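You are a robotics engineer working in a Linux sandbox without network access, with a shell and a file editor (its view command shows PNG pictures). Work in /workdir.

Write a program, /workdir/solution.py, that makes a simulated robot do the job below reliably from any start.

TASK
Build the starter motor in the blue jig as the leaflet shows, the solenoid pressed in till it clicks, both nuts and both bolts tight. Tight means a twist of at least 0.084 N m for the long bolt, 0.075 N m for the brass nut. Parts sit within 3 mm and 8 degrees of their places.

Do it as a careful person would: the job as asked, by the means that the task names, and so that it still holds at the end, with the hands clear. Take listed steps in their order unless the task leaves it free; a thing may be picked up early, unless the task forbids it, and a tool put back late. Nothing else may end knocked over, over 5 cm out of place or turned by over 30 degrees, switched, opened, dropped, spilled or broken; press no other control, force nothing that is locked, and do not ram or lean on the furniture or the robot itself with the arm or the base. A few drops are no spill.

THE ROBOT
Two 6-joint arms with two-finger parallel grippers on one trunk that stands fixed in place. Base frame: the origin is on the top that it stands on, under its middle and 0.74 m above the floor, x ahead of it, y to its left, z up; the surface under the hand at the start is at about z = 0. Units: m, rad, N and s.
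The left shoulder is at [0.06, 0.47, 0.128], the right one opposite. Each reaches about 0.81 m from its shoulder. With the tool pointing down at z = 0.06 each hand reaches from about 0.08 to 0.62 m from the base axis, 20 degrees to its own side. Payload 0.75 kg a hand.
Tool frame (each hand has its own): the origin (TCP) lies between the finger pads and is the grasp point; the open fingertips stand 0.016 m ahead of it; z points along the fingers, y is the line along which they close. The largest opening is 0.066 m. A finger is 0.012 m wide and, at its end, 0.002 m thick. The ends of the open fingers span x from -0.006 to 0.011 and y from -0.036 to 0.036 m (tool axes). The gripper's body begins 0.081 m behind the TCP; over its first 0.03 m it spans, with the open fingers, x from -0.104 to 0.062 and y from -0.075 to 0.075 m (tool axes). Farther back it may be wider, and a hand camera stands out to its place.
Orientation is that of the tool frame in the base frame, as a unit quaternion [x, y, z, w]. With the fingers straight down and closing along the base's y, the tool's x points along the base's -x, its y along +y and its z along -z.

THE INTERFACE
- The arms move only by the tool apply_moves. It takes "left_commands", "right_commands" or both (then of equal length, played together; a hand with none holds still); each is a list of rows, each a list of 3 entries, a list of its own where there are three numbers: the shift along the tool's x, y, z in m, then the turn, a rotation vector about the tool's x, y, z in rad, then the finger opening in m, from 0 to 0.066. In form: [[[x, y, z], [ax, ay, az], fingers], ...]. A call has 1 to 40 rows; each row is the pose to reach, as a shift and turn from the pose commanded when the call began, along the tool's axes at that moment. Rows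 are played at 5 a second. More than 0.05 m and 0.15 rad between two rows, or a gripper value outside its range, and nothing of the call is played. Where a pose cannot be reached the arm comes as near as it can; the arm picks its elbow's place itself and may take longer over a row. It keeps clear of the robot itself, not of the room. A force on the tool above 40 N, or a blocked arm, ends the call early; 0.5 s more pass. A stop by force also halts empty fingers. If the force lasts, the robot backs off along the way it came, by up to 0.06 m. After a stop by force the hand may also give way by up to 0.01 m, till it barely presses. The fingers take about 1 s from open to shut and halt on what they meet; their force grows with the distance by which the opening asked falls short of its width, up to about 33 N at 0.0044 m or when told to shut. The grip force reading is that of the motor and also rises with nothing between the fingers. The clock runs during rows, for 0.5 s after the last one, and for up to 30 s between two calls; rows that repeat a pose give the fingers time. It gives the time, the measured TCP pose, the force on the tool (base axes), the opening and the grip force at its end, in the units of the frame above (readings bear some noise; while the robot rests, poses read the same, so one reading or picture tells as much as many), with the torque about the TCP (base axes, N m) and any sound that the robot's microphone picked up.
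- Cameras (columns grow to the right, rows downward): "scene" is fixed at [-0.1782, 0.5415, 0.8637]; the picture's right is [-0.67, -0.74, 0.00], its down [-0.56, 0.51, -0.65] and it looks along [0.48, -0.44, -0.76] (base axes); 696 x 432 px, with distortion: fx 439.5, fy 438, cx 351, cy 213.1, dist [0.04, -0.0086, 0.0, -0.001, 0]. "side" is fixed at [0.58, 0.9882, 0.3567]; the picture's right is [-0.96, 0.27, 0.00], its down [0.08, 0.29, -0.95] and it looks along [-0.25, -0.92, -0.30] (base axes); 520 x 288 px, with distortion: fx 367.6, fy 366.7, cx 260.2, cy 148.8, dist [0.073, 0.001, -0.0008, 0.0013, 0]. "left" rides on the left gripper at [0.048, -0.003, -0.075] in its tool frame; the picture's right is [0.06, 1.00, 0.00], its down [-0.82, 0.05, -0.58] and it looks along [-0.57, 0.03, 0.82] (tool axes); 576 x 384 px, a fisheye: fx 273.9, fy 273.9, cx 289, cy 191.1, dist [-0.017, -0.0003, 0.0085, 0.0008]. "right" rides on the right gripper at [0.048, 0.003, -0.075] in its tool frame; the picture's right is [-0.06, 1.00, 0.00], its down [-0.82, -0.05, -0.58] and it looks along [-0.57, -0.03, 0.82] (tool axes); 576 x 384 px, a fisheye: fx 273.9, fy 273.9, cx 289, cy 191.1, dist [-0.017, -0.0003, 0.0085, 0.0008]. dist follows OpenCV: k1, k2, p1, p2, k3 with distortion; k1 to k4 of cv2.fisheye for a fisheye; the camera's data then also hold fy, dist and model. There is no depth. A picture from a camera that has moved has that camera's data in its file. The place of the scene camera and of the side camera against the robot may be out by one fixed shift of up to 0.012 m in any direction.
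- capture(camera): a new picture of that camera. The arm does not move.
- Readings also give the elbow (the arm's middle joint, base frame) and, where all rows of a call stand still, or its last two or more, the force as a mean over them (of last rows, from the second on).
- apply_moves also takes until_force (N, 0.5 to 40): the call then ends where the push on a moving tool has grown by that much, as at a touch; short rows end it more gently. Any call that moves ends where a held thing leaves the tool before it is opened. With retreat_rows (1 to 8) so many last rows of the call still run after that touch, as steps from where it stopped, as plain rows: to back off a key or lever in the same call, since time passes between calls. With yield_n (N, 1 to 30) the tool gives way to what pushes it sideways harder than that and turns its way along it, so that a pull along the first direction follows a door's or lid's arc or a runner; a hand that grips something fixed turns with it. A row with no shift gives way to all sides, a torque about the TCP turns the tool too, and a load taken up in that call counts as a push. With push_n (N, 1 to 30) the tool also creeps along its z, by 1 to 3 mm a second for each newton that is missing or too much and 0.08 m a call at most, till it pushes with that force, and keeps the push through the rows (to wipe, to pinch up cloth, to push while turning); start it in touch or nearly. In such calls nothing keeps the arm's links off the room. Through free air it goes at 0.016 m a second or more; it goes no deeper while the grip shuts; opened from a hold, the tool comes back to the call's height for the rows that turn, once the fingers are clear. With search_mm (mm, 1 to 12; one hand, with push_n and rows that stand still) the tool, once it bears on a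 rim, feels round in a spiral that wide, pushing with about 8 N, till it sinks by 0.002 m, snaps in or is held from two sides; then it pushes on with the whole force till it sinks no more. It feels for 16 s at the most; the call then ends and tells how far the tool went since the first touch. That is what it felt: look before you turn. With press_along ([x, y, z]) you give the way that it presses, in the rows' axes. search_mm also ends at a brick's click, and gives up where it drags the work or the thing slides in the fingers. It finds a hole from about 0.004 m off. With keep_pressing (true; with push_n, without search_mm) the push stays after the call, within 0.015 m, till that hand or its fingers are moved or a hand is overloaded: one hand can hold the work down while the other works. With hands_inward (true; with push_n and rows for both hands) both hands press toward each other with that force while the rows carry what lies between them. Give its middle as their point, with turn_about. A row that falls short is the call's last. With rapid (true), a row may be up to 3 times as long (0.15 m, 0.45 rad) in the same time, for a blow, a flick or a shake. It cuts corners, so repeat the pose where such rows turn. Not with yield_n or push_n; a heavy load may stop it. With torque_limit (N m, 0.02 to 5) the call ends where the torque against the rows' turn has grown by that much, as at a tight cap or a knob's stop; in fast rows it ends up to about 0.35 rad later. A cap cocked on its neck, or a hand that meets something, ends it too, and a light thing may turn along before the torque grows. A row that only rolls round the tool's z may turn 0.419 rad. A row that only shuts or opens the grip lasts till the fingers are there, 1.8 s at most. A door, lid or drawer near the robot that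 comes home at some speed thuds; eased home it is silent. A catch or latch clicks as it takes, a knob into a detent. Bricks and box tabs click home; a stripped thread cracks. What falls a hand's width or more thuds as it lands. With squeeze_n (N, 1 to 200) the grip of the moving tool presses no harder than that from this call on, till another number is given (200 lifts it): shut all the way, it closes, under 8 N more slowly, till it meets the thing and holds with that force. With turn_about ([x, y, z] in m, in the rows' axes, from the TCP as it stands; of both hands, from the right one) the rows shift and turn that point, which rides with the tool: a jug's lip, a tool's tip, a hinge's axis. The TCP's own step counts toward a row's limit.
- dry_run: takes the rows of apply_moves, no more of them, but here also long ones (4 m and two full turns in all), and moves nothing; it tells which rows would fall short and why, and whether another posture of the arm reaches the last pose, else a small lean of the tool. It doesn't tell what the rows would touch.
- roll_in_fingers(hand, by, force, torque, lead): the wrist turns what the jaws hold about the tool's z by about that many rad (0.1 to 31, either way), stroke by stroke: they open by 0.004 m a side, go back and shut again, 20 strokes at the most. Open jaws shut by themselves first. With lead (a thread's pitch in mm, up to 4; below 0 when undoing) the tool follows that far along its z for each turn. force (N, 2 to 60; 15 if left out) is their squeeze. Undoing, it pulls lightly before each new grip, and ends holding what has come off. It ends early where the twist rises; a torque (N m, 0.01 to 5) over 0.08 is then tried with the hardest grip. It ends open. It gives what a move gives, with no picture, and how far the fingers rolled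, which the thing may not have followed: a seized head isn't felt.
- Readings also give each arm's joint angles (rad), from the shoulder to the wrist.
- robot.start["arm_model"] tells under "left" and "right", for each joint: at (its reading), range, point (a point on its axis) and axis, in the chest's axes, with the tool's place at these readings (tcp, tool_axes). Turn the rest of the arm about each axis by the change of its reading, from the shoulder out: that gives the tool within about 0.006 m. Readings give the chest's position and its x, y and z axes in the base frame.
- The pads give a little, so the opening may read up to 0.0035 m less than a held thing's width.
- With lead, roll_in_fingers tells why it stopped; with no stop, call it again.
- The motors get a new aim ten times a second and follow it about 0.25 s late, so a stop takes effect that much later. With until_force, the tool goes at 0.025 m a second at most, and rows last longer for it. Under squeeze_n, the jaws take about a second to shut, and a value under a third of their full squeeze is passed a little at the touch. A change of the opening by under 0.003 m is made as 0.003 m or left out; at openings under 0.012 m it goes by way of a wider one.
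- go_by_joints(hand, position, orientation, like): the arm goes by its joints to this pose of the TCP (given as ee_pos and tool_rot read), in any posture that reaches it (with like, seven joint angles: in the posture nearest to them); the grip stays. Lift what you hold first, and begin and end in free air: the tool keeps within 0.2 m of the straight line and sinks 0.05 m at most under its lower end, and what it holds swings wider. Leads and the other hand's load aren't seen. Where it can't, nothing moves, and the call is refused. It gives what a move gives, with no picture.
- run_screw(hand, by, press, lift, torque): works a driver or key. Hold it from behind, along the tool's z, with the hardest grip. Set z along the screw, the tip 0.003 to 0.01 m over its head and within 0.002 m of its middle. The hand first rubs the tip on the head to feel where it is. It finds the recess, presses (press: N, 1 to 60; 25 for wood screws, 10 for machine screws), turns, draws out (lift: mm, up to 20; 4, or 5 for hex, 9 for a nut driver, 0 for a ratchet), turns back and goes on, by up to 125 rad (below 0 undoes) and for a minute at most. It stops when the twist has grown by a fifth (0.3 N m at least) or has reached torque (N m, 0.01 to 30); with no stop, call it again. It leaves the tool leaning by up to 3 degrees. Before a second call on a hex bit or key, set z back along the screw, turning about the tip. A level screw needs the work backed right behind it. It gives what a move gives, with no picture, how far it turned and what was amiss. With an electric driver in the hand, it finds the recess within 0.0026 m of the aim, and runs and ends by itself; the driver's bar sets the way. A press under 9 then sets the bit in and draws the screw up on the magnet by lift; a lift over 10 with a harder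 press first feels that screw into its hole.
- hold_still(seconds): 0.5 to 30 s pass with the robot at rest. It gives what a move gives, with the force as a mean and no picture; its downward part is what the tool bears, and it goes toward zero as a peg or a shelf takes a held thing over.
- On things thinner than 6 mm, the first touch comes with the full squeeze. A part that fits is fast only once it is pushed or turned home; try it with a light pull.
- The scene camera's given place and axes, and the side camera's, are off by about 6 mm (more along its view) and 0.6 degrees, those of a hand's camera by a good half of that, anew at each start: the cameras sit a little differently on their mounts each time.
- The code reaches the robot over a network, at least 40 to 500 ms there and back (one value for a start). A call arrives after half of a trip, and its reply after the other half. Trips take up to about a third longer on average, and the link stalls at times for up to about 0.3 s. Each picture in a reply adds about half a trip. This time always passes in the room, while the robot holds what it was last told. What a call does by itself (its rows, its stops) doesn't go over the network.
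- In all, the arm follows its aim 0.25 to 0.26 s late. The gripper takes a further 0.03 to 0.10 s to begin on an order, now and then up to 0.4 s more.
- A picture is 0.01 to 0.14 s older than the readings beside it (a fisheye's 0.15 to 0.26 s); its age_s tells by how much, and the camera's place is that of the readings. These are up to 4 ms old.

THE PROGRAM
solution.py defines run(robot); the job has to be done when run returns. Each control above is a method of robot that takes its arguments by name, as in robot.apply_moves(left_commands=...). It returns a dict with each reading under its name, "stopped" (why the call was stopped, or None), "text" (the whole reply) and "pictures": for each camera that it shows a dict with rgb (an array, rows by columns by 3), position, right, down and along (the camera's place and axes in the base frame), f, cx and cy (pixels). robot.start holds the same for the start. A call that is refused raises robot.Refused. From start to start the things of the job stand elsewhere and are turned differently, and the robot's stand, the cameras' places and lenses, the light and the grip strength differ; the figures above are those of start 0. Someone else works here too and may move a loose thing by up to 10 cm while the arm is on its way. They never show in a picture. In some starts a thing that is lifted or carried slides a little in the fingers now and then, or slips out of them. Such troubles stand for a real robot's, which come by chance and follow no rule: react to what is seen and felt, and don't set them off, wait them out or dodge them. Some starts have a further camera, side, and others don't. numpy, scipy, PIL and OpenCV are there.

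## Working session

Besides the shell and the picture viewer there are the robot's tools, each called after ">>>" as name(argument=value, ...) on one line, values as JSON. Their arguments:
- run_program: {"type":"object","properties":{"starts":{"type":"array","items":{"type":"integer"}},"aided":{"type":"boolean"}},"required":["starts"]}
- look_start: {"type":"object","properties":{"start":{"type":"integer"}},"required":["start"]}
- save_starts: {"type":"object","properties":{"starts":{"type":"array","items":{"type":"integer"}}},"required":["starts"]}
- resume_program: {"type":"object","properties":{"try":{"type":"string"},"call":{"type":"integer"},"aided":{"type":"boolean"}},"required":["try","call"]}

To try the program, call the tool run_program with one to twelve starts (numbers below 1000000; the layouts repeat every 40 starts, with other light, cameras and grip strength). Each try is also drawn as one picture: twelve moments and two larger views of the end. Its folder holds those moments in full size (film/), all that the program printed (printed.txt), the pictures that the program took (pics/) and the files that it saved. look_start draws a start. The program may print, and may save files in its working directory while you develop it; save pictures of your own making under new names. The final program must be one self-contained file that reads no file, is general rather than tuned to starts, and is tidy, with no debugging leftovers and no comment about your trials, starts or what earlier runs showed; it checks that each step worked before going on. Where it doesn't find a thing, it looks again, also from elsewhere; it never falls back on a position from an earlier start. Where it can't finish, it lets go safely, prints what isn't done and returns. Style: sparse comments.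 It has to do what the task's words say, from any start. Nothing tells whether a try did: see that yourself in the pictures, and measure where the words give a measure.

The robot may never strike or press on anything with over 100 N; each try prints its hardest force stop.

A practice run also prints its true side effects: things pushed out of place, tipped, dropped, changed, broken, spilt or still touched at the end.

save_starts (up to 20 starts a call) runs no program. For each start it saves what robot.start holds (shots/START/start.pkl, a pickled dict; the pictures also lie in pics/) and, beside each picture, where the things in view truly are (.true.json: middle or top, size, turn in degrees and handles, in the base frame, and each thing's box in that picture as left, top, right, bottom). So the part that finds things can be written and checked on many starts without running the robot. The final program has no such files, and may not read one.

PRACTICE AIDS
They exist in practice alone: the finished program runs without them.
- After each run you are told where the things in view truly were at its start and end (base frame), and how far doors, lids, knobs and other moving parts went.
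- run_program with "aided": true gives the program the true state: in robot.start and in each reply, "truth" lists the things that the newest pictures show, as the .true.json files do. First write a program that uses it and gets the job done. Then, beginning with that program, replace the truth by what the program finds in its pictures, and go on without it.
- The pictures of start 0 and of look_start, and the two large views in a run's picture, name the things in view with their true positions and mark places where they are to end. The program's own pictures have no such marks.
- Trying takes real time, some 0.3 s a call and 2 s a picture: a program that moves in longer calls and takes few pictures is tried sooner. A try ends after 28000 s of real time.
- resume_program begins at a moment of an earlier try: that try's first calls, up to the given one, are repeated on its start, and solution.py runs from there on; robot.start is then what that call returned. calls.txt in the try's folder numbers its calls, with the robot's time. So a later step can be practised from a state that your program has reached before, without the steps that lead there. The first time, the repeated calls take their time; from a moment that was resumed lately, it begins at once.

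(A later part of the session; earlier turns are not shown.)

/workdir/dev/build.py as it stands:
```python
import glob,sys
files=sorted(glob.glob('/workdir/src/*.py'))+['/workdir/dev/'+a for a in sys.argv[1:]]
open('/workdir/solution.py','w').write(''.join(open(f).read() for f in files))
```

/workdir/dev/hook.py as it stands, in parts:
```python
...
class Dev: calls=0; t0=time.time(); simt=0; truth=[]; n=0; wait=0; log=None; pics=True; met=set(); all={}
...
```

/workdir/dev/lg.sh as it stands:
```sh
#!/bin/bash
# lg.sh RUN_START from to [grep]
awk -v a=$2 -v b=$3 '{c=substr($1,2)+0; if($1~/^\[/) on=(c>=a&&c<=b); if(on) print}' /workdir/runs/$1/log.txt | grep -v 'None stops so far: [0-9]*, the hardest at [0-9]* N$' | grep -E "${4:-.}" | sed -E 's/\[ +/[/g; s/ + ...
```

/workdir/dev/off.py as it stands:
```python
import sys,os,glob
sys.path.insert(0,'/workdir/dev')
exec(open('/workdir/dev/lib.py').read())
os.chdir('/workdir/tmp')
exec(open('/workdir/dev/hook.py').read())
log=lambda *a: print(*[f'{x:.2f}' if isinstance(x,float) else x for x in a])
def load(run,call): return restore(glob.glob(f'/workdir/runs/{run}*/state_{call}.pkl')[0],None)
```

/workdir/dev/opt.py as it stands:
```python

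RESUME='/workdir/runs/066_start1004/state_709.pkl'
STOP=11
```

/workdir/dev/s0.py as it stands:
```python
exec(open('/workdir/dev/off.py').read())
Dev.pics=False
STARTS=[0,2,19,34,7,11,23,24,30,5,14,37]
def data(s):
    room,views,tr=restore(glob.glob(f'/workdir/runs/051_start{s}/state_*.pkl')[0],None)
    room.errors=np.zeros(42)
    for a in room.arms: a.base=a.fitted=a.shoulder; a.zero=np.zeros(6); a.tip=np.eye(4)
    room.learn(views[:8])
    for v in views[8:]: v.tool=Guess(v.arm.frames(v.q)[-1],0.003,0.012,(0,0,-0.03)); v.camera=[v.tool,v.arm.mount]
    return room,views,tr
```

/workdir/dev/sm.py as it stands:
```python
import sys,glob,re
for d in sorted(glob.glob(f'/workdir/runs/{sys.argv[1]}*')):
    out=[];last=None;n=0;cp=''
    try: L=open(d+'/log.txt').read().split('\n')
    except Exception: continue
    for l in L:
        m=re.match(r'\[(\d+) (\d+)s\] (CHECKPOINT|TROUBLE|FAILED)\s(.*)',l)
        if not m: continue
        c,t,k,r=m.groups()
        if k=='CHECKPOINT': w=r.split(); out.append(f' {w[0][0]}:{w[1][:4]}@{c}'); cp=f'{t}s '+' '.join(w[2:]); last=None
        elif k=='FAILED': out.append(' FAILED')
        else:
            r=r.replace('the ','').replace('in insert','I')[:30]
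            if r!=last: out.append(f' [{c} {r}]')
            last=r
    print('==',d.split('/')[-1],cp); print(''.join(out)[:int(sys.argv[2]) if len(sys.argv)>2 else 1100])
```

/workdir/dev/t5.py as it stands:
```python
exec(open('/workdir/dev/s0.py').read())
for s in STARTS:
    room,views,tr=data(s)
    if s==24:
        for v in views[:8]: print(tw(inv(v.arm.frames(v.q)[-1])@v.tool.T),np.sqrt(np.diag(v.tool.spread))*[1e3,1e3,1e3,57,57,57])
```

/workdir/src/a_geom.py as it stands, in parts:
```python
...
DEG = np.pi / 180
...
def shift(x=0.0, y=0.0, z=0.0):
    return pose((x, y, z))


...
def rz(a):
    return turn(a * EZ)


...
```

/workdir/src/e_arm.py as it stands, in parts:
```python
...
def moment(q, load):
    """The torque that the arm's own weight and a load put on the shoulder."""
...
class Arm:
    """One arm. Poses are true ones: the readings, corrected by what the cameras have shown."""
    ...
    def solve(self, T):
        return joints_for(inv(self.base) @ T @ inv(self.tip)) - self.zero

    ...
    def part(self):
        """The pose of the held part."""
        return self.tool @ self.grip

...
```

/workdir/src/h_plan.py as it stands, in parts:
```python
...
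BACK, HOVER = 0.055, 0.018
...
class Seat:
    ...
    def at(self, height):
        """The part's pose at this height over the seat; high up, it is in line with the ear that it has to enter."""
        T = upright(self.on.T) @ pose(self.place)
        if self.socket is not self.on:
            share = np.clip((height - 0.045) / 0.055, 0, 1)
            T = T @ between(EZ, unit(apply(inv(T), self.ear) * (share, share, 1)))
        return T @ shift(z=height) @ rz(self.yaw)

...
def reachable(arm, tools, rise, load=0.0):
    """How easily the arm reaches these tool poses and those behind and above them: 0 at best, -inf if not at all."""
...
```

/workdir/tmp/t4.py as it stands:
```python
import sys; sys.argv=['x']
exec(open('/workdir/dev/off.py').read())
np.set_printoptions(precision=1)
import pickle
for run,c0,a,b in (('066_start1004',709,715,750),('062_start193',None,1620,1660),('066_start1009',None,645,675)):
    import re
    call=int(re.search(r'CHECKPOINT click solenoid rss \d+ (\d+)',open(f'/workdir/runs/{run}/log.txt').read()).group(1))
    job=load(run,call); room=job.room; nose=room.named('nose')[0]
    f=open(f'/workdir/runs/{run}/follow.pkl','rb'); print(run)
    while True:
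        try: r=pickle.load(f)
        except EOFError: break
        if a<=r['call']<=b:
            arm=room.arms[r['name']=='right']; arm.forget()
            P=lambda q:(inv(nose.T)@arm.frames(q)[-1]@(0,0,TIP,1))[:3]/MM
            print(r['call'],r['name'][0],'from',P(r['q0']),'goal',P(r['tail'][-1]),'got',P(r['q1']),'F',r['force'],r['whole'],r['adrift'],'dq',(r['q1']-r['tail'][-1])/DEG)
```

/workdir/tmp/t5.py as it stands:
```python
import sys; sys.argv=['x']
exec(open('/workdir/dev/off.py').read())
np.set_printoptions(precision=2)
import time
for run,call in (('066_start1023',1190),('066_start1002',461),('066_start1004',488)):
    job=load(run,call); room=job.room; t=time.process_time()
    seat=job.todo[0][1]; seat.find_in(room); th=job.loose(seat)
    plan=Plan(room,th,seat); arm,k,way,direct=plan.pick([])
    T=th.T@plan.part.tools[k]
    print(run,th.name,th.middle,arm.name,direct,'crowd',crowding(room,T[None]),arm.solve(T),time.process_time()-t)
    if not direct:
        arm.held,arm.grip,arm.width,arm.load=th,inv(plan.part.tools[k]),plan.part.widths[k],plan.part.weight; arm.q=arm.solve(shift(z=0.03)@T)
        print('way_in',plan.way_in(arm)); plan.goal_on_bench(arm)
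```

```bash
cd /workdir; W=200 dev/lg.sh 066_start1002 461 520 | grep -v "  lower\|study" | head -60; cat >> tmp/t5.py <<'E'
    if th.name=='barrel':
        for yaw in np.arange(24)*15*DEG:
            g=seat.at(0)@rz(yaw)@plan.part.tools[k]; q=arm.solve(np.array([g,shift(z=seat.gates[0]+HOVER)@g]))
            r=reachable(arm,g,seat.gates[0]+HOVER,0.8*5.7)
            if np.isfinite(r): print(round(yaw/DEG),r.round(2),q,moment(q,0.8*5.7))
E
python3 tmp/t5.py
```

```text
[461 694s] inspect armature [-0. 0.5 0. 0.4 0.3 0.6] 0.62 0.62
[461 694s] TRUTH [('nose casting', [0.323, 0.055, 0.079], -90.0, 0), ('armature', [0.325, 0.069, 0.167], 25.0, 0)]
[461 694s] CHECKPOINT place barrel rss 354 461 real 854 wait 589 cpu 112
[461 694s] plan right [np.int64(16), np.int64(12)] True -2.19 -0.80 [0. 20.]
[464 703s] locate barrel [-0.3 -0.6 -0. ] [-0.1 0. -0.7] tool [-0.2 0. 0. -0. -0.1 0. ] 0.73
[467 706s] locate barrel [-0. -0. 0.2] [-0.1 0. -1.4] tool [0.2 0. 0.3 0. 0. -0. ] 0.70
[470 710s] at grasp [0.5 -0.6 0.5 -0.2 0.1 -0.2] [-3.6 1.6 -1.6]
[471 712s] gap 4.40 2.50 31.80 [0.2 -0.3 0.6 -0.5 -0.1 -0.5]
[473 713s] held barrel [2.3 -1.8 -1. 0.3 -1.8 1.7] 0.68 0.68 -0.00 
[473 713s] insert -2.13 [0. 6.]
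[475 720s] route True 69 tilt 0.00 [-0.5 -0.4 2.5 0.8 1.2 -2. ] [1.2 0.6 0.5 -0.2 1.4 0.4] 0.08
[479 728s] held barrel [3.7 7.7 -0.4 4.2 -2.1 -0.6] 0.68 0.68 -0.00 
[479 728s] over barrel [3.7 7.6 -0.4 4.2 -2.1 -0.7] 0.68 0.65 [('est-true', array([0.5, -0.8, 0.5]), 6, 6.4)]
[479 728s] gate [18.2 6.9 7.7] [3.4 -5.5 -1.7]
[479 728s] TROUBLE in insert the right arm can't reach along that line
[479 728s] insert -inf [0. 0.]
[479 728s] rest -2.72 [160.1 50.1 -0. 0. 0. 0. ] -0.00 1
[479 728s] route False 45 tilt 10.58 [1.2 0.6 0.5 -0.3 1.4 0.4] [1.4 0.3 1.7 -0.3 0.6 0.6] 2.15
[479 728s] route True 45 tilt 10.58 [1.2 0.6 0.5 -0.3 1.4 0.4] [1.4 0.3 1.7 -0.3 0.6 0.6] 4.29
[480 739s] reply apply_moves stopped in row 3 (right hand): the force on the tool passed its limit at 40 N (the readings are from after the stop); the commanded pose is now the measured one 
[480 739s] route True 40 tilt 0.00 [1.2 0.5 0.7 -0.4 1.4 0.5] [1.4 0.3 1.7 -0.3 0.6 0.6] 0.48
[482 747s] reply apply_moves stopped in row 16 (right hand): the held thing left the tool; the commanded pose is now the measured one heard: thud
[482 747s] TROUBLE the barrel slipped out of the fingers
[491 764s] found barrel 34.01 [8.3 1.9] [80. 202.7 32.7] 90.97
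[495 772s] examine barrel 2 [0.4 0.8 -0.1 -1.1 -0.2 1. ] 0.77 90.95
[495 772s] plan left [np.int64(20), np.int64(8)] True -4.67 -0.60 [0. 20.]
[498 786s] locate barrel [-1.5 0.2 0.1] [-0.2 -1.4 1. ] tool [0.4 -0.4 -0.1 -0.2 -0.2 -0.3] 0.55
[500 788s] locate barrel [-1. -0.5 -0.2] [-1.1 -0.6 0.9] tool [-0. 0.1 -0.7 0.1 -0. -0.1] 0.58
[502 792s] at grasp [6.7 4. -7.1 -1.3 1.7 0.4] [10.7 1.3 16. ]
[504 795s] TROUBLE the fingers missed the barrel
[510 808s] examine barrel 2 [1.5 4. -5. 5.5 -1.6 0.9] 0.74 90.84
[510 808s] plan left [np.int64(20), np.int64(12)] True -4.73 -0.80 [0. 20.]
[513 845s] locate barrel [-0.7 0.9 0.1] [-0.2 -0.6 0.8] tool [-0.5 0.5 0.2 -0. -0. -0.2] 0.47
[516 848s] locate barrel [0. -0.1 -0.1] [-0.3 -0.4 -0.2] tool [0.1 -0.1 -0.1 0. 0. -0.1] 0.46
[518 852s] at grasp [-11. -11.2 -7.6 2.3 -2.9 4.4] [8.1 2.1 33. ]
[520 855s] TROUBLE the fingers missed the barrel
plan left [np.int64(3), np.int64(12)] True -1.62 -1.30 [ 0. 20.]
066_start1023 bolt [ 0.49 -0.05  0.07] left True crowd [0.] [-0.82  0.74  0.86 -0.3   0.9   0.53] 0.5056792349999999
plan right [np.int64(7), np.int64(0)] True -2.24 -1.00 [ 0. 20.]
066_start1002 barrel [ 0.25 -0.43  0.04] right True crowd [0.] [-0.45 -0.07  2.42  0.51  1.51 -2.63] 1.577997546
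30 -1.0 [[ 1.3   0.41  1.33 -0.65  0.69  0.87]
 [ 1.3   0.46  0.77 -0.45  1.13  0.56]] [10.32 10.4 ]
45 -0.29 [[ 1.22  0.34  1.44 -0.29  0.5   0.37]
 [ 1.22  0.35  0.95 -0.18  0.97  0.22]] [9.96 9.98]
60 -0.19 [[ 1.13  0.31  1.48  0.28  0.49 -0.36]
 [ 1.13  0.32  1.    0.15  0.96 -0.2 ]] [9.77 9.78]
75 -0.17 [[ 1.04  0.34  1.44  0.66  0.67 -0.9 ]
 [ 1.03  0.35  0.95  0.44  1.08 -0.57]] [9.77 9.8 ]
90 -0.31 [[ 0.96  0.41  1.33  0.8   0.93 -1.21]
 [ 0.96  0.45  0.78  0.64  1.31 -0.83]] [ 9.98 10.08]
plan right [np.int64(11), np.int64(0)] True -2.22 -1.00 [ 0. 20.]
066_start1004 barrel [ 0.14 -0.27  0.04] right True crowd [0.] [ 0.49 -0.08  2.45  0.63  1.5  -2.64] 1.6643504389999997
0 -0.11 [[ 1.09  0.3   1.49  0.38  0.52 -0.48]
 [ 1.09  0.31  1.01  0.24  0.98 -0.29]] [9.67 9.68]
15 -0.12 [[ 0.99  0.33  1.45  0.74  0.71 -1.  ]
 [ 0.99  0.35  0.96  0.52  1.12 -0.66]] [9.7  9.72]
30 -0.28 [[ 0.92  0.41  1.33  0.87  0.98 -1.29]
 [ 0.92  0.46  0.78  0.71  1.35 -0.91]] [ 9.92 10.01]
330 -0.49 [[ 1.26  0.4   1.35 -0.56  0.69  0.78]
 [ 1.26  0.44  0.81 -0.37  1.13  0.48]] [10.19 10.29]
345 -0.21 [[ 1.18  0.32  1.46 -0.19  0.51  0.26]
 [ 1.18  0.34  0.97 -0.09  0.99  0.13]] [9.84 9.88]
```

>>> resume_program(try="066_start1004", call=709, aided=true)

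```text
start 1004: the program ran to its end; ended at 1179 s after 30 calls; force stops 0; side effects: none; picture: runs/067_start1004/film.png
truly, at the start (base frame, m): nose casting middle [0.315, 0.303, 0.035], turned -87.0 degrees; pinion clutch middle [0.465, 0.075, 0.038], turned -90.0 degrees; ring gear middle [0.462, 0.547, 0.013], turned 89.0 degrees; planet carrier middle [0.673, 0.354, 0.038], turned -105.0 degrees; planet gear middle [0.408, 0.415, 0.006], turned -162.0 degrees; planet gear middle [0.212, 0.226, 0.006], turned 40.0 degrees; planet gear middle [0.26, 0.186, 0.006], turned 24.0 degrees; bearing plate middle [0.331, 0.558, 0.005], turned 31.0 degrees; armature middle [0.299, 0.438, 0.06], turned -108.0 degrees; magnet barrel middle [0.132, -0.271, 0.045], turned 86.0 degrees; solenoid plunger middle [0.311, -0.229, 0.022], turned -59.0 degrees; brush plate middle [0.208, 0.124, 0.012], turned -29.0 degrees; brush cover middle [0.269, -0.363, 0.02], turned -56.0 degrees; new solenoid middle [0.515, -0.307, 0.026], turned -108.0 degrees; long bolt middle [0.488, -0.107, 0.071], turned -103.0 degrees; long bolt middle [0.479, -0.15, 0.071], turned -103.0 degrees
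truly, at the end (base frame, m): nose casting middle [0.324, 0.055, 0.079], turned -90.0 degrees; pinion clutch middle [0.326, 0.07, 0.058], turned -97.0 degrees; ring gear middle [0.326, 0.069, 0.111], turned 94.0 degrees; planet carrier middle [0.325, 0.07, 0.08], turned -69.0 degrees; planet gear middle [0.34, 0.075, 0.113], turned 152.0 degrees; planet gear middle [0.323, 0.055, 0.113], turned 55.0 degrees; planet gear middle [0.313, 0.08, 0.113], turned 109.0 degrees; bearing plate middle [0.325, 0.069, 0.125], turned 26.0 degrees; armature middle [0.325, 0.07, 0.167], turned -117.0 degrees; magnet barrel middle [0.325, 0.07, 0.155], turned -174.0 degrees; solenoid plunger middle [0.325, 0.005, 0.106], turned -58.0 degrees; brush plate middle [0.208, 0.124, 0.012], turned -29.0 degrees; brush cover middle [0.269, -0.363, 0.02], turned -56.0 degrees; new solenoid middle [0.325, 0.006, 0.153], turned -90.0 degrees; long bolt middle [0.488, -0.107, 0.071], turned -103.0 degrees; long bolt middle [0.479, -0.15, 0.071], turned -103.0 degrees
built 1179
```

```bash
cd /workdir; cat runs/067_start1004/log.txt | cut -c1-200; cat dev/go.sh
```

```text
[709 0s] CHECKPOINT click solenoid rss 136 709 real 760 wait 0 cpu 2
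[712 1136s]   study l[-0.2  0.3 -0.1] 0.72 motor [-0.1 -0.9]
[715 1139s]   study l[ 0.4 -0.1  0.2] 0.72 motor [0.  0.1]
[717 1143s] poise -0.48 [-0.3 -2.2 -2.4 -0.1 -0.1 -0.1]
[719 1147s]   hold [  1.8 -11.3  24.9] [ 0.6 -1.6 -0.2 -3.6  0.5  2.9]
[722 1151s]   study r[ 0.3 -0.3 -0.3] 0.63 motor [0.2 0.4]
[728 1158s]   study r[-0.2 -0.3  0.1] 0.63 motor [0.  0.3]
[733 1166s] poise -0.48 [-0.9  0.1 -3.7  0.1  0.  -0.1]
[735 1170s]   reply apply_moves None heard: snap
[735 1170s]   push 14 [ 3.7  7.8 19.9] [  1.8 -11.3  24.9] [-0.5 -2.6 -1.3  0. ] [-0.7  0.2  0.4  0. ] ['snap']
[739 1179s] TRUTH [('nose casting', [0.324, 0.055, 0.079], -90.0, 0), ('new solenoid', [0.325, 0.006, 0.153], -90.0, 0)]
[739 1179s] CHECKPOINT end 739 real 899 wait 137 cpu 4
#!/bin/bash
# go.sh RUN CALL extra-python files...
echo -e "\nRESUME=$( [ "$1" = - ] && echo None || echo "'$(ls -d /workdir/runs/$1* | head -1)/state_$2.pkl'")\n$3" > /workdir/dev/opt.py
shift 3; python3 /workdir/dev/build.py hook.py "$@" opt.py; python3 -c "import ast;ast.parse(open('/workdir/solution.py').read())"
```

```bash
cd /workdir; cat > dev/x9.py <<'E'
_press=Arm.press
def press(self,q,force):
    if self.name=='right' and force==14:
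        _press(self,q,24); _press(self,q,38); Dev.keep=list(self.sounds); self.sounds.clear()
    elif self.name=='right' and force==20:
        _press(self,q,20); self.sounds+=Dev.keep; _press(self,q,40)
    else: _press(self,q,force)
Arm.press=press
E
dev/go.sh 066_start1004 709 'STOP=11' x8.py x9.py
```

```text
(no output)
```

>>> resume_program(try="066_start1004", call=709, aided=true)

```text
start 1004: the program ran to its end; ended at 1177 s after 29 calls; force stops 2, the hardest at 44 N; side effects: none; picture: runs/068_start1004/film.png
truly, at the start (base frame, m): nose casting middle [0.315, 0.303, 0.035], turned -87.0 degrees; pinion clutch middle [0.465, 0.075, 0.038], turned -90.0 degrees; ring gear middle [0.462, 0.547, 0.013], turned 89.0 degrees; planet carrier middle [0.673, 0.354, 0.038], turned -105.0 degrees; planet gear middle [0.408, 0.415, 0.006], turned -162.0 degrees; planet gear middle [0.212, 0.226, 0.006], turned 40.0 degrees; planet gear middle [0.26, 0.186, 0.006], turned 24.0 degrees; bearing plate middle [0.331, 0.558, 0.005], turned 31.0 degrees; armature middle [0.299, 0.438, 0.06], turned -108.0 degrees; magnet barrel middle [0.132, -0.271, 0.045], turned 86.0 degrees; solenoid plunger middle [0.311, -0.229, 0.022], turned -59.0 degrees; brush plate middle [0.208, 0.124, 0.012], turned -29.0 degrees; brush cover middle [0.269, -0.363, 0.02], turned -56.0 degrees; new solenoid middle [0.515, -0.307, 0.026], turned -108.0 degrees; long bolt middle [0.488, -0.107, 0.071], turned -103.0 degrees; long bolt middle [0.479, -0.15, 0.071], turned -103.0 degrees
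truly, at the end (base frame, m): nose casting middle [0.324, 0.055, 0.079], turned -90.0 degrees; armature middle [0.325, 0.07, 0.167], turned -117.0 degrees; magnet barrel middle [0.325, 0.07, 0.155], turned -174.0 degrees; brush plate middle [0.208, 0.124, 0.012], turned -29.0 degrees; brush cover middle [0.269, -0.363, 0.02], turned -56.0 degrees; new solenoid middle [0.325, 0.006, 0.153], turned -90.0 degrees; long bolt middle [0.488, -0.107, 0.071], turned -103.0 degrees; long bolt middle [0.479, -0.15, 0.071], turned -103.0 degrees; brass nut middle [0.352, -0.049, 0.005], turned 49.0 degrees; brass nut middle [0.432, -0.011, 0.005], turned -92.0 degrees; shaft block middle [0.48, 0.34, 0.021], turned -90.0 degrees; square block middle [0.365, -0.125, 0.012], turned -90.0 degrees; starter leaflet middle [0.643, 0.074, 0.133], turned -89.0 degrees; bolt block middle [0.484, -0.129, 0.021], turned -103.0 degrees
built 1177
```

```bash
cd /workdir; cat runs/068_start1004/log.txt | cut -c1-220; sed -e "s/(('066_start1004',709,715,750),.*):/(('068_start1004',709,715,760),):/" tmp/t4.py > tmp/t4b.py; python3 tmp/t4b.py | tail -12
```

```text
[709 0s] CHECKPOINT click solenoid rss 136 709 real 1 wait 0 cpu 2
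[712 1136s]   study l[-0.1  0.3  0. ] 0.74 motor [-0.1 -0.9]
[714 1138s]   study l[ 0.5  0.2 -0.1] 0.73 motor [ 0. -0.]
[716 1142s] poise -0.48 [ 0.6 -1.3 -2.5  0.1  0.  -0.3]
[718 1146s]   hold [-0.1 -6.3 27.2] [ 1.   0.4 -1.6 -4.1  0.4  3.4]
[721 1150s]   study r[ 0.5 -0.2 -0.1] 0.63 motor [0.2 0.5]
[728 1158s]   study r[-0.2 -0.1 -0.2] 0.63 motor [-0.1  0.3]
[730 1162s] poise -0.48 [-0.2 -0.4 -2.3  0.  -0.3  0.1]
[732 1166s]   reply apply_moves None heard: snap
[733 1167s]   reply apply_moves stopped in row 3 (right hand): the force on the tool passed its limit at 44 N (the readings are from after the stop); the commanded pose is now the measured one 
[733 1167s]   push 14 [-0.1  0.6  0.3] [-0.8  1.8  2.2] [-0.1 -2.1 -0.9  0. ] [0.4 2.4 0.1 0. ] []
[736 1173s]   reply apply_moves stopped in row 4 (right hand): the force on the tool passed its limit at 44 N (the readings are from after the stop); the commanded pose is now the measured one 
[736 1173s]   push 20 [-0.3 -0.1  2. ] [-0.7  1.4  3.4] [-0.2 -2.  -1.2  0. ] [0.3 2.6 0.1 0. ] ['snap']
[738 1177s] TRUTH [('nose casting', [0.324, 0.055, 0.079], -90.0, 0), ('new solenoid', [0.325, 0.006, 0.153], -90.0, 0)]
[738 1177s] CHECKPOINT end 738 real 124 wait 121 cpu 3
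716 l from [-42.5   0.5  22.3] goal [-41.5   0.6  16.7] got [-40.2   0.6  22.4] F [-3.   4.1  9.8] True False dq [ 0.2 -0.4 -0.2 -0.7  0.7 -0.2]
719 r from [106.3  -2.  143.9] goal [ 73.1   0.1 192.7] got [ 77.7   5.9 190.2] F [-5.5 -9.3 -4.8] True False dq [-0.  -0.1  0.3 -1.9 -0.   0.3]
721 r from [ 77.7   5.9 190.2] goal [ 67.4  -0.1 178.7] got [ 70.5   3.2 177. ] F [0.7 0.9 3.8] True False dq [-0.   0.5 -0.7 -1.2  1.   0.1]
722 r from [ 70.5   3.2 177. ] goal [ 67.4  -0.1 178.7] got [ 69.1   2.2 175.3] F [ 3.4  2.7 -0.6] True False dq [-0.   0.2  0.1 -0.7  0.1 -0.1]
723 r from [ 69.1   2.2 175.3] goal [ 67.4  -0.1 178.7] got [ 67.2   2.  178.1] F [-0.5  0.8 -3. ] True False dq [ 0.   0.1 -0.1 -0.5 -0.2 -0. ]
724 r from [ 67.2   2.  178.1] goal [ 67.4  -0.1 178.7] got [ 68.2   0.4 176.9] F [ 7.1 10.5  3.3] True False dq [ 0.  -0.   0.3 -0.3 -0.1 -0. ]
725 r from [ 68.2   0.4 176.9] goal [ 67.4  -0.1 178.7] got [ 67.9  -0.6 176.6] F [-4.5 -6.1 -3.2] True False dq [ 0.  -0.   0.4 -0.  -0.1 -0. ]
726 r from [ 67.9  -0.6 176.6] goal [ 67.4  -0.1 178.7] got [ 67.6  -0.8 180.8] F [-4.8 -6.8 -4.2] True False dq [ 0.1 -0.  -0.4 -0.   0.4 -0. ]
729 r from [ 67.5  -0.6 180.9] goal [ 53.7  -0.2 143.9] got [ 54.2   0.3 143.2] F [0.8 1.9 3.7] True False dq [-0.1 -0.3  0.7  0.2 -0.7 -0.2]
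730 r from [ 54.2   0.3 143.2] goal [ 53.7  -0.1 137.9] got [ 52.3   0.7 140.7] F [0.5 0.  9.7] True False dq [-0.  -0.1 -0.3  0.1 -0.2  0.1]
736 r from [ 54.4   0.5 139.5] goal [ 67.5  -0.2 193.5] got [ 67.2  -0.4 190.1] F [-5.7 -8.2 -4.8] True True dq [-0.   0.3  0.1  0.2  0.   0. ]
737 l from [-42.8   0.9  22.5] goal [-66.   15.1  62.9] got [-65.9  14.4  60. ] F [ 0.5 -0.5 -3.7] True True dq [-0.1  0.3  0.2 -0.1 -0.2  0.4]
```

```bash
cd /workdir; python3 dev/final.py tmp/final_test.py; dev/go.sh - 0 'MAXTIME=3400; MAXTROUBLE=25' x8.py; du -sh runs | tail -1; df -h /workdir | tail -1; free -m
```

```text
unused method Job snug
undefined []
long lines []
2921 lines
13G	runs
/dev/vda        252G   15G   67G  18% /
               total        used        free      shared  buff/cache   available
Mem:            3984         449        3343          13         487        3534
Swap:              0           0           0
```

>>> run_program(starts=[1042,1044,1063,1000,1005,1006,1008,1010,1012], aided=true)

```text
start 1042: the program ran to its end; ended at 2489 s after 1611 calls; force stops 1, the hardest at 40 N; side effects: none; picture: runs/069_start1042/film.png
truly, at the start (base frame, m): nose casting middle [0.285, 0.271, 0.035], turned -91.0 degrees; pinion clutch middle [0.446, 0.078, 0.038], turned -14.0 degrees; ring gear middle [0.27, 0.513, 0.013], turned 80.0 degrees; planet carrier middle [0.462, 0.151, 0.038], turned 35.0 degrees; planet gear middle [0.124, 0.228, 0.006], turned 164.0 degrees; planet gear middle [0.106, 0.188, 0.006], turned 7.0 degrees; planet gear middle [0.22, 0.136, 0.006], turned 133.0 degrees; bearing plate middle [0.159, 0.0, 0.005], turned 165.0 degrees; armature middle [0.388, 0.303, 0.06], turned 32.0 degrees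; magnet barrel middle [0.256, -0.425, 0.045], turned 76.0 degrees; solenoid plunger middle [0.117, -0.254, 0.022], turned 27.0 degrees; brush plate middle [0.187, -0.075, 0.009], turned 13.0 degrees; brush cover middle [0.248, -0.279, 0.02], turned -132.0 degrees; new solenoid middle [0.589, -0.235, 0.026], turned -16.0 degrees; long bolt middle [0.465, -0.04, 0.071], turned -98.0 degrees; long bolt middle [0.46, -0.084, 0.071], turned -98.0 degrees
truly, at the end (base frame, m): nose casting middle [0.323, 0.056, 0.079], turned -90.0 degrees; pinion clutch middle [0.326, 0.071, 0.058], turned -23.0 degrees; ring gear middle [0.326, 0.071, 0.111], turned 93.0 degrees; planet carrier middle [0.326, 0.071, 0.08], turned 15.0 degrees; planet gear middle [0.315, 0.06, 0.113], turned 175.0 degrees; planet gear middle [0.323, 0.085, 0.113], turned -13.0 degrees; bearing plate middle [0.325, 0.071, 0.125], turned 163.0 degrees; armature middle [0.325, 0.071, 0.167], turned 49.0 degrees; magnet barrel middle [0.325, 0.071, 0.155], turned 65.0 degrees; solenoid plunger middle [0.325, 0.007, 0.106], turned 25.0 degrees; brush plate middle [0.325, 0.05, 0.198], turned -91.0 degrees; brush cover middle [0.325, 0.071, 0.219], turned -91.0 degrees; new solenoid middle [0.325, 0.006, 0.153], turned -91.0 degrees; long bolt middle [0.367, 0.07, 0.167], turned -149.0 degrees; long bolt middle [0.283, 0.071, 0.167], turned -154.0 degrees; brass nut middle [0.341, 0.004, 0.19], turned 81.0 degrees
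FAILED place barrel at 654 the barrel couldn't be put in its place: it wasn't found
built 2484

start 1044: the program ran to its end; ended at 2953 s after 2060 calls; force stops 0; side effects: none; picture: runs/069_start1044/film.png
truly, at the start (base frame, m): nose casting middle [0.315, 0.303, 0.035], turned -87.0 degrees; pinion clutch middle [0.465, 0.075, 0.038], turned -90.0 degrees; ring gear middle [0.462, 0.547, 0.013], turned 89.0 degrees; planet carrier middle [0.673, 0.354, 0.038], turned -105.0 degrees; planet gear middle [0.408, 0.415, 0.006], turned -162.0 degrees; planet gear middle [0.212, 0.226, 0.006], turned 40.0 degrees; planet gear middle [0.26, 0.186, 0.006], turned 24.0 degrees; bearing plate middle [0.331, 0.558, 0.005], turned 31.0 degrees; armature middle [0.299, 0.438, 0.06], turned -108.0 degrees; magnet barrel middle [0.132, -0.271, 0.045], turned 86.0 degrees; solenoid plunger middle [0.311, -0.229, 0.022], turned -59.0 degrees; brush plate middle [0.208, 0.124, 0.012], turned -29.0 degrees; brush cover middle [0.269, -0.363, 0.02], turned -56.0 degrees; new solenoid middle [0.515, -0.307, 0.026], turned -108.0 degrees; long bolt middle [0.488, -0.107, 0.071], turned -103.0 degrees; long bolt middle [0.479, -0.15, 0.071], turned -103.0 degrees
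truly, at the end (base frame, m): nose casting middle [0.323, 0.055, 0.079], turned -91.0 degrees; pinion clutch middle [0.325, 0.07, 0.058], turned -98.0 degrees; ring gear middle [0.324, 0.069, 0.111], turned 104.0 degrees; planet gear middle [0.441, 0.38, 0.009], turned -169.0 degrees; planet gear middle [0.311, 0.064, 0.113], turned -18.0 degrees; planet gear middle [0.327, 0.084, 0.113], turned 126.0 degrees; armature middle [0.325, 0.069, 0.167], turned -108.0 degrees; magnet barrel middle [0.324, 0.069, 0.155], turned 13.0 degrees; solenoid plunger middle [0.324, 0.006, 0.106], turned -59.0 degrees; brush plate middle [0.324, 0.048, 0.198], turned -90.0 degrees; brush cover middle [0.324, 0.069, 0.22], turned -90.0 degrees; new solenoid middle [0.324, 0.006, 0.153], turned -91.0 degrees; long bolt middle [0.49, -0.11, 0.071], turned -122.0 degrees; long bolt middle [0.48, -0.151, 0.071], turned -103.0 degrees; brass nut middle [0.34, 0.004, 0.19], turned 60.0 degrees; brass nut middle [0.308, 0.004, 0.188], turned -104.0 degrees
FAILED place planet at 945 the planet couldn't be put in its place: no grasp was found for the planet
stopped  2951 5

start 1063: the program ran to its end; ended at 2639 s after 1723 calls; force stops 0; side effects: st rest was pushed out of place; picture: runs/069_start1063/film.png
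truly, at the start (base frame, m): nose casting middle [0.356, 0.33, 0.035], turned -76.0 degrees; pinion clutch middle [0.204, 0.294, 0.038], turned 121.0 degrees; ring gear middle [0.234, 0.508, 0.013], turned 88.0 degrees; planet carrier middle [0.231, 0.422, 0.015], turned -10.0 degrees; planet gear middle [0.09, 0.119, 0.006], turned -78.0 degrees; planet gear middle [0.543, 0.484, 0.006], turned -164.0 degrees; planet gear middle [0.422, 0.536, 0.006], turned -70.0 degrees; bearing plate middle [0.194, 0.117, 0.005], turned -24.0 degrees; armature middle [0.493, 0.176, 0.06], turned -55.0 degrees; magnet barrel middle [0.476, -0.261, 0.045], turned -19.0 degrees; solenoid plunger middle [0.377, -0.389, 0.022], turned 91.0 degrees; brush plate middle [0.161, -0.297, 0.009], turned -125.0 degrees; brush cover middle [0.364, -0.278, 0.02], turned -163.0 degrees; new solenoid middle [0.176, -0.039, 0.026], turned -170.0 degrees; long bolt middle [0.485, -0.053, 0.071], turned -84.0 degrees; long bolt middle [0.491, -0.097, 0.071], turned -84.0 degrees
truly, at the end (base frame, m): nose casting middle [0.323, 0.056, 0.079], turned -90.0 degrees; ring gear middle [0.325, 0.071, 0.111], turned 102.0 degrees; planet carrier middle [0.324, 0.071, 0.08], turned -111.0 degrees; planet gear middle [0.338, 0.065, 0.113], turned -67.0 degrees; planet gear middle [0.322, 0.085, 0.113], turned 177.0 degrees; planet gear middle [0.312, 0.061, 0.113], turned -78.0 degrees; bearing plate middle [0.325, 0.071, 0.125], turned -24.0 degrees; armature middle [0.325, 0.071, 0.167], turned -74.0 degrees; magnet barrel middle [0.325, 0.071, 0.155], turned 83.0 degrees; solenoid plunger middle [0.324, 0.006, 0.106], turned 87.0 degrees; brush plate middle [0.324, 0.05, 0.198], turned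 -90.0 degrees; brush cover middle [0.324, 0.071, 0.219], turned -90.0 degrees; new solenoid middle [0.324, 0.007, 0.153], turned -89.0 degrees; long bolt middle [0.367, 0.071, 0.167], turned -106.0 degrees; long bolt middle [0.283, 0.071, 0.167], turned -167.0 degrees; brass nut middle [0.34, 0.005, 0.19], turned 14.0 degrees
built 2634

start 1000: the program ran to its end; ended at 2360 s after 1609 calls; force stops 0; side effects: none; picture: runs/069_start1000/film.png
truly, at the start (base frame, m): nose casting middle [0.236, 0.27, 0.035], turned -78.0 degrees; pinion clutch middle [0.402, 0.225, 0.038], turned -6.0 degrees; ring gear middle [0.4, 0.526, 0.013], turned 11.0 degrees; planet carrier middle [0.663, 0.429, 0.038], turned -55.0 degrees; planet gear middle [0.599, 0.306, 0.006], turned 108.0 degrees; planet gear middle [0.135, 0.29, 0.006], turned -6.0 degrees; planet gear middle [0.204, 0.434, 0.006], turned 86.0 degrees; bearing plate middle [0.265, 0.526, 0.005], turned -9.0 degrees; armature middle [0.303, 0.45, 0.06], turned -107.0 degrees; magnet barrel middle [0.532, -0.331, 0.045], turned -131.0 degrees; solenoid plunger middle [0.414, -0.249, 0.022], turned 80.0 degrees; brush plate middle [0.202, 0.062, 0.009], turned -123.0 degrees; brush cover middle [0.376, -0.396, 0.02], turned -168.0 degrees; new solenoid middle [0.307, -0.248, 0.026], turned 43.0 degrees; long bolt middle [0.433, 0.034, 0.071], turned -101.0 degrees; long bolt middle [0.426, -0.009, 0.071], turned -101.0 degrees
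truly, at the end (base frame, m): nose casting middle [0.323, 0.056, 0.079], turned -90.0 degrees; pinion clutch middle [0.325, 0.071, 0.058], turned -12.0 degrees; ring gear middle [0.325, 0.071, 0.111], turned 11.0 degrees; planet carrier middle [0.325, 0.071, 0.08], turned 96.0 degrees; planet gear middle [0.334, 0.058, 0.113], turned 76.0 degrees; planet gear middle [0.331, 0.084, 0.113], turned -156.0 degrees; bearing plate middle [0.325, 0.071, 0.125], turned -5.0 degrees; armature middle [0.325, 0.07, 0.167], turned -102.0 degrees; magnet barrel middle [0.325, 0.071, 0.155], turned -110.0 degrees; solenoid plunger middle [0.324, 0.007, 0.106], turned 77.0 degrees; brush plate middle [0.325, 0.05, 0.198], turned -90.0 degrees; brush cover middle [0.325, 0.071, 0.219], turned -90.0 degrees; new solenoid middle [0.325, 0.007, 0.153], turned -91.0 degrees; long bolt middle [0.367, 0.07, 0.167], turned -114.0 degrees; long bolt middle [0.283, 0.071, 0.167], turned 171.0 degrees; brass nut middle [0.309, 0.005, 0.188], turned 6.0 degrees
built 2356

start 1005: the program ran to its end; ended at 2094 s after 1413 calls; force stops 0; side effects: none; picture: runs/069_start1005/film.png
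truly, at the start (base frame, m): nose casting middle [0.343, 0.132, 0.035], turned -91.0 degrees; pinion clutch middle [0.678, 0.217, 0.038], turned 51.0 degrees; ring gear middle [0.448, 0.007, 0.013], turned 104.0 degrees; planet carrier middle [0.486, 0.257, 0.042], turned -89.0 degrees; planet gear middle [0.422, 0.352, 0.006], turned -68.0 degrees; planet gear middle [0.162, 0.321, 0.006], turned 145.0 degrees; planet gear middle [0.201, 0.349, 0.006], turned -94.0 degrees; bearing plate middle [0.299, 0.279, 0.005], turned 139.0 degrees; armature middle [0.192, 0.227, 0.06], turned -112.0 degrees; magnet barrel middle [0.607, -0.472, 0.045], turned -36.0 degrees; solenoid plunger middle [0.313, -0.154, 0.022], turned 19.0 degrees; brush plate middle [0.189, -0.24, 0.009], turned -162.0 degrees; brush cover middle [0.371, -0.44, 0.02], turned -77.0 degrees; new solenoid middle [0.426, -0.104, 0.026], turned -69.0 degrees; long bolt middle [0.473, -0.239, 0.071], turned -99.0 degrees; long bolt middle [0.467, -0.283, 0.071], turned -99.0 degrees
truly, at the end (base frame, m): nose casting middle [0.324, -0.044, 0.079], turned -89.0 degrees; ring gear middle [0.325, -0.03, 0.111], turned 106.0 degrees; planet carrier middle [0.325, -0.029, 0.08], turned -83.0 degrees; bearing plate middle [0.326, -0.03, 0.125], turned 130.0 degrees; armature middle [0.326, -0.03, 0.167], turned -114.0 degrees; magnet barrel middle [0.326, -0.029, 0.155], turned -4.0 degrees; solenoid plunger middle [0.326, -0.093, 0.106], turned 24.0 degrees; brush plate middle [0.326, -0.05, 0.198], turned -89.0 degrees; brush cover middle [0.326, -0.029, 0.219], turned -89.0 degrees; new solenoid middle [0.327, -0.094, 0.153], turned -91.0 degrees; long bolt middle [0.367, -0.029, 0.167], turned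 -122.0 degrees; long bolt middle [0.283, -0.03, 0.167], turned -112.0 degrees; brass nut middle [0.343, -0.096, 0.19], turned -101.0 degrees; brass nut middle [0.311, -0.095, 0.188], turned -17.0 degrees; shaft block middle [0.487, 0.255, 0.021], turned -90.0 degrees; bolt block middle [0.47, -0.261, 0.021], turned -99.0 degrees
built 2088

start 1006: the program ran to its end; ended at 2329 s after 1610 calls; force stops 0; side effects: none; picture: runs/069_start1006/film.png
truly, at the start (base frame, m): nose casting middle [0.343, 0.386, 0.035], turned 98.0 degrees; pinion clutch middle [0.63, 0.351, 0.038], turned -75.0 degrees; ring gear middle [0.198, 0.341, 0.013], turned -131.0 degrees; planet carrier middle [0.363, 0.539, 0.038], turned -67.0 degrees; planet gear middle [0.571, 0.364, 0.006], turned -140.0 degrees; planet gear middle [0.417, 0.208, 0.006], turned -105.0 degrees; planet gear middle [0.438, 0.134, 0.006], turned -9.0 degrees; bearing plate middle [0.164, 0.218, 0.005], turned 31.0 degrees; armature middle [0.266, 0.201, 0.06], turned 69.0 degrees; magnet barrel middle [0.131, -0.322, 0.045], turned 16.0 degrees; solenoid plunger middle [0.23, -0.277, 0.022], turned -43.0 degrees; brush plate middle [0.21, 0.034, 0.009], turned -66.0 degrees; brush cover middle [0.351, -0.272, 0.02], turned -32.0 degrees; new solenoid middle [0.409, -0.437, 0.026], turned -2.0 degrees; long bolt middle [0.423, 0.007, 0.071], turned -91.0 degrees; long bolt middle [0.423, -0.037, 0.071], turned -91.0 degrees
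truly, at the end (base frame, m): nose casting middle [0.323, 0.056, 0.079], turned -90.0 degrees; pinion clutch middle [0.325, 0.07, 0.058], turned -109.0 degrees; ring gear middle [0.325, 0.071, 0.111], turned -132.0 degrees; planet carrier middle [0.325, 0.07, 0.08], turned -46.0 degrees; planet gear middle [0.31, 0.074, 0.113], turned -151.0 degrees; planet gear middle [0.336, 0.081, 0.113], turned -89.0 degrees; planet gear middle [0.329, 0.056, 0.113], turned -29.0 degrees; bearing plate middle [0.325, 0.071, 0.125], turned 26.0 degrees; armature middle [0.325, 0.071, 0.167], turned 68.0 degrees; magnet barrel middle [0.324, 0.071, 0.155], turned -86.0 degrees; solenoid plunger middle [0.325, 0.007, 0.106], turned -35.0 degrees; brush plate middle [0.325, 0.049, 0.198], turned -89.0 degrees; brush cover middle [0.325, 0.071, 0.219], turned -91.0 degrees; new solenoid middle [0.324, 0.007, 0.153], turned -91.0 degrees; long bolt middle [0.367, 0.07, 0.167], turned 29.0 degrees; long bolt middle [0.283, 0.071, 0.167], turned -152.0 degrees
built 2324

start 1008: the program ran to its end; ended at 2317 s after 1609 calls; force stops 0; side effects: none; picture: runs/069_start1008/film.png
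truly, at the start (base frame, m): nose casting middle [0.363, 0.198, 0.035], turned -97.0 degrees; pinion clutch middle [0.468, 0.418, 0.038], turned -174.0 degrees; ring gear middle [0.328, 0.365, 0.013], turned -78.0 degrees; planet carrier middle [0.638, 0.264, 0.038], turned -141.0 degrees; planet gear middle [0.119, 0.139, 0.006], turned -1.0 degrees; planet gear middle [0.165, 0.344, 0.006], turned 129.0 degrees; planet gear middle [0.218, 0.008, 0.006], turned 168.0 degrees; bearing plate middle [0.207, -0.052, 0.005], turned 177.0 degrees; armature middle [0.436, 0.066, 0.06], turned 153.0 degrees; magnet barrel middle [0.496, -0.39, 0.045], turned -12.0 degrees; solenoid plunger middle [0.346, -0.151, 0.022], turned 78.0 degrees; brush plate middle [0.371, -0.356, 0.009], turned -99.0 degrees; brush cover middle [0.316, -0.518, 0.02], turned -84.0 degrees; new solenoid middle [0.593, -0.46, 0.026], turned -85.0 degrees; long bolt middle [0.482, -0.191, 0.071], turned -90.0 degrees; long bolt middle [0.483, -0.235, 0.071], turned -90.0 degrees
truly, at the end (base frame, m): nose casting middle [0.323, -0.044, 0.079], turned -90.0 degrees; pinion clutch middle [0.325, -0.028, 0.058], turned -172.0 degrees; ring gear middle [0.325, -0.029, 0.111], turned -31.0 degrees; planet carrier middle [0.325, -0.028, 0.08], turned -142.0 degrees; planet gear middle [0.31, -0.031, 0.113], turned 23.0 degrees; planet gear middle [0.334, -0.04, 0.113], turned 6.0 degrees; planet gear middle [0.33, -0.014, 0.113], turned -157.0 degrees; bearing plate middle [0.324, -0.029, 0.125], turned 164.0 degrees; armature middle [0.324, -0.029, 0.167], turned 147.0 degrees; magnet barrel middle [0.324, -0.029, 0.155], turned 7.0 degrees; solenoid plunger middle [0.325, -0.093, 0.106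], turned 81.0 degrees; brush plate middle [0.325, -0.05, 0.198], turned -89.0 degrees; brush cover middle [0.324, -0.03, 0.219], turned -90.0 degrees; new solenoid middle [0.325, -0.093, 0.153], turned -90.0 degrees; long bolt middle [0.367, -0.029, 0.167], turned -80.0 degrees; long bolt middle [0.283, -0.03, 0.167], turned -133.0 degrees
built 2304

start 1010: the program ran to its end; ended at 2591 s after 1489 calls; force stops 0; side effects: none; picture: runs/069_start1010/film.png
truly, at the start (base frame, m): nose casting middle [0.315, 0.212, 0.035], turned -102.0 degrees; pinion clutch middle [0.567, 0.224, 0.038], turned -175.0 degrees; ring gear middle [0.582, 0.362, 0.013], turned -61.0 degrees; planet carrier middle [0.252, 0.357, 0.038], turned 127.0 degrees; planet gear middle [0.239, 0.086, 0.006], turned -24.0 degrees; planet gear middle [0.184, 0.111, 0.006], turned 162.0 degrees; planet gear middle [0.206, 0.251, 0.006], turned 96.0 degrees; bearing plate middle [0.442, 0.015, 0.005], turned 166.0 degrees; armature middle [0.472, 0.42, 0.06], turned -100.0 degrees; magnet barrel middle [0.584, -0.402, 0.045], turned 69.0 degrees; solenoid plunger middle [0.224, -0.331, 0.022], turned -32.0 degrees; brush plate middle [0.252, -0.21, 0.016], turned -154.0 degrees; brush cover middle [0.19, -0.082, 0.02], turned -88.0 degrees; new solenoid middle [0.398, -0.414, 0.026], turned 106.0 degrees; long bolt middle [0.478, -0.195, 0.071], turned -111.0 degrees; long bolt middle [0.464, -0.236, 0.071], turned -111.0 degrees
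truly, at the end (base frame, m): nose casting middle [0.324, -0.044, 0.079], turned -90.0 degrees; pinion clutch middle [0.325, -0.029, 0.058], turned 176.0 degrees; ring gear middle [0.325, -0.029, 0.111], turned -71.0 degrees; planet carrier middle [0.325, -0.029, 0.08], turned 151.0 degrees; armature middle [0.325, -0.029, 0.167], turned -121.0 degrees; magnet barrel middle [0.325, -0.029, 0.155], turned 76.0 degrees; brush plate middle [0.325, -0.05, 0.198], turned -89.0 degrees; brush cover middle [0.325, -0.029, 0.219], turned -90.0 degrees; new solenoid middle [0.326, -0.093, 0.153], turned -90.0 degrees; long bolt middle [0.368, -0.029, 0.167], turned -170.0 degrees; long bolt middle [0.284, -0.029, 0.167], turned -103.0 degrees; brass nut middle [0.31, -0.095, 0.188], turned 53.0 degrees; brass nut middle [0.342, -0.095, 0.19], turned 41.0 degrees; square block middle [0.296, -0.234, 0.012], turned -101.0 degrees; shaft block middle [0.48, 0.24, 0.021], turned -90.0 degrees; bolt block middle [0.471, -0.215, 0.021], turned -111.0 degrees
built 2584

start 1012: the program ran to its end; ended at 3014 s after 1917 calls; force stops 0; side effects: none; picture: runs/069_start1012/film.png
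truly, at the start (base frame, m): nose casting middle [0.226, 0.09, 0.035], turned 89.0 degrees; pinion clutch middle [0.225, 0.448, 0.038], turned -129.0 degrees; ring gear middle [0.035, 0.179, 0.013], turned 49.0 degrees; planet carrier middle [0.308, 0.34, 0.038], turned 17.0 degrees; planet gear middle [0.304, 0.441, 0.006], turned -141.0 degrees; planet gear middle [0.608, 0.341, 0.006], turned 166.0 degrees; planet gear middle [0.182, 0.207, 0.006], turned 31.0 degrees; bearing plate middle [0.454, 0.111, 0.005], turned 38.0 degrees; armature middle [0.403, 0.223, 0.06], turned -108.0 degrees; magnet barrel middle [0.382, -0.383, 0.045], turned -121.0 degrees; solenoid plunger middle [0.434, 0.033, 0.022], turned -44.0 degrees; brush plate middle [0.217, -0.088, 0.009], turned 162.0 degrees; brush cover middle [0.138, -0.226, 0.02], turned -122.0 degrees; new solenoid middle [0.412, -0.231, 0.026], turned -2.0 degrees; long bolt middle [0.46, -0.112, 0.071], turned -82.0 degrees; long bolt middle [0.468, -0.155, 0.071], turned -82.0 degrees
truly, at the end (base frame, m): nose casting middle [0.323, 0.055, 0.079], turned -90.0 degrees; pinion clutch middle [0.324, 0.07, 0.058], turned -161.0 degrees; ring gear middle [0.324, 0.07, 0.111], turned 56.0 degrees; planet carrier middle [0.324, 0.07, 0.08], turned 16.0 degrees; planet gear middle [0.339, 0.066, 0.113], turned 153.0 degrees; planet gear middle [0.319, 0.084, 0.113], turned 131.0 degrees; armature middle [0.324, 0.07, 0.167], turned -113.0 degrees; magnet barrel middle [0.323, 0.07, 0.155], turned -160.0 degrees; solenoid plunger middle [0.324, 0.006, 0.106], turned -59.0 degrees; brush plate middle [0.324, 0.049, 0.198], turned -90.0 degrees; brush cover middle [0.324, 0.07, 0.22], turned -90.0 degrees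; new solenoid middle [0.324, 0.006, 0.153], turned -92.0 degrees; long bolt middle [0.447, -0.275, 0.005], turned -132.0 degrees; long bolt middle [0.282, 0.07, 0.167], turned 55.0 degrees; brass nut middle [0.308, 0.004, 0.188], turned 110.0 degrees; brass nut middle [0.34, 0.003, 0.19], turned 90.0 degrees
FAILED place bolt at 1659 the bolt couldn't be put in its place: the bolt isn't where it was
built 3009
```

```bash
cd /workdir; python3 dev/sm.py 069 2>&1 | cut -c1-220 | head -120
```

```text
== 069_start1000 2356s real 3527 wait 3005 cpu 274
 p:nose@98 p:pini@140 p:ring@197 p:carr@232 [239 carrier isn't where it was] p:plan@345 p:plan@402 p:plan@448 p:bear@487 p:arma@527 p:barr@564 p:plun@656 p:sole@697 [844 I solenoid doesn't go in] c:sole@885 p:brus@917 p:
== 069_start1005 2088s real 3169 wait 2725 cpu 248
 p:nose@93 p:pini@140 p:ring@186 p:carr@233 p:plan@283 p:plan@323 p:plan@382 p:bear@415 p:arma@449 p:barr@489 p:plun@567 p:sole@601 c:sole@650 p:brus@680 p:nut@729 t:nut@767 p:nut@823 t:nut@861 p:cove@918 p:bolt@962 p:bo
== 069_start1006 2324s real 3607 wait 3168 cpu 221
 p:nose@95 p:pini@139 p:ring@189 p:carr@227 p:plan@274 p:plan@326 p:plan@360 p:bear@402 p:arma@441 p:barr@479 p:plun@551 p:sole@589 [734 I solenoid doesn't go in] c:sole@787 p:brus@851 p:nut@903 t:nut@946 [1026 fingers c
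== 069_start1008 2304s real 3493 wait 2964 cpu 330
 p:nose@94 p:pini@137 p:ring@211 p:carr@252 p:plan@302 p:plan@349 p:plan@391 p:bear@431 p:arma@465 p:barr@514 p:plun@569 p:sole@622 c:sole@681 p:brus@748 p:nut@792 [795 nut is turned otherwise than i] t:nut@834 p:nut@915
== 069_start1010 2584s real 3667 wait 3175 cpu 252
 p:nose@93 p:pini@129 p:ring@172 p:carr@218 p:plan@265 p:plan@304 p:plan@340 p:bear@403 p:arma@460 p:barr@500 p:plun@571 p:sole@610 c:sole@679 p:brus@705 p:nut@750 t:nut@796 p:nut@864 t:nut@920 p:cove@998 p:bolt@1045 p:b
== 069_start1012 3009s real 3779 wait 3288 cpu 280
 p:nose@96 p:pini@134 p:ring@179 p:carr@210 p:plan@257 p:plan@289 p:plan@325 [341 fingers missed planet] p:bear@418 p:arma@455 p:barr@493 p:plun@567 p:sole@609 c:sole@661 p:brus@722 [752 no free way for left arm] p:nut@7
== 069_start1042 2484s real 3448 wait 2904 cpu 300
 p:nose@96 p:pini@132 p:ring@178 p:carr@208 p:plan@262 p:plan@302 p:plan@350 p:bear@384 p:arma@416 p:barr@449 [491 I barrel slipped out of finger] [491 barrel slipped out of fingers] FAILED p:plun@654 p:sole@714 c:sole@7
== 069_start1044 2461s rss 367 1682 real 2938 wait 2324 cpu 360
 p:nose@96 p:pini@131 p:ring@178 p:carr@219 p:plan@270 p:plan@307 p:plan@347 [350 planet is turned otherwise tha] [364 I planet slipped out of finger] [364 planet slipped out of fingers] [392 fingers missed planet] [398 
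== 069_start1063 2634s real 4084 wait 3507 cpu 348
 p:nose@95 p:pini@136 p:ring@181 p:carr@222 p:plan@282 p:plan@325 p:plan@396 p:bear@430 p:arma@461 p:barr@498 [510 barrel slipped out of fingers] p:plun@601 p:sole@636 c:sole@717 p:brus@743 p:nut@797 t:nut@833 p:nut@967 
```

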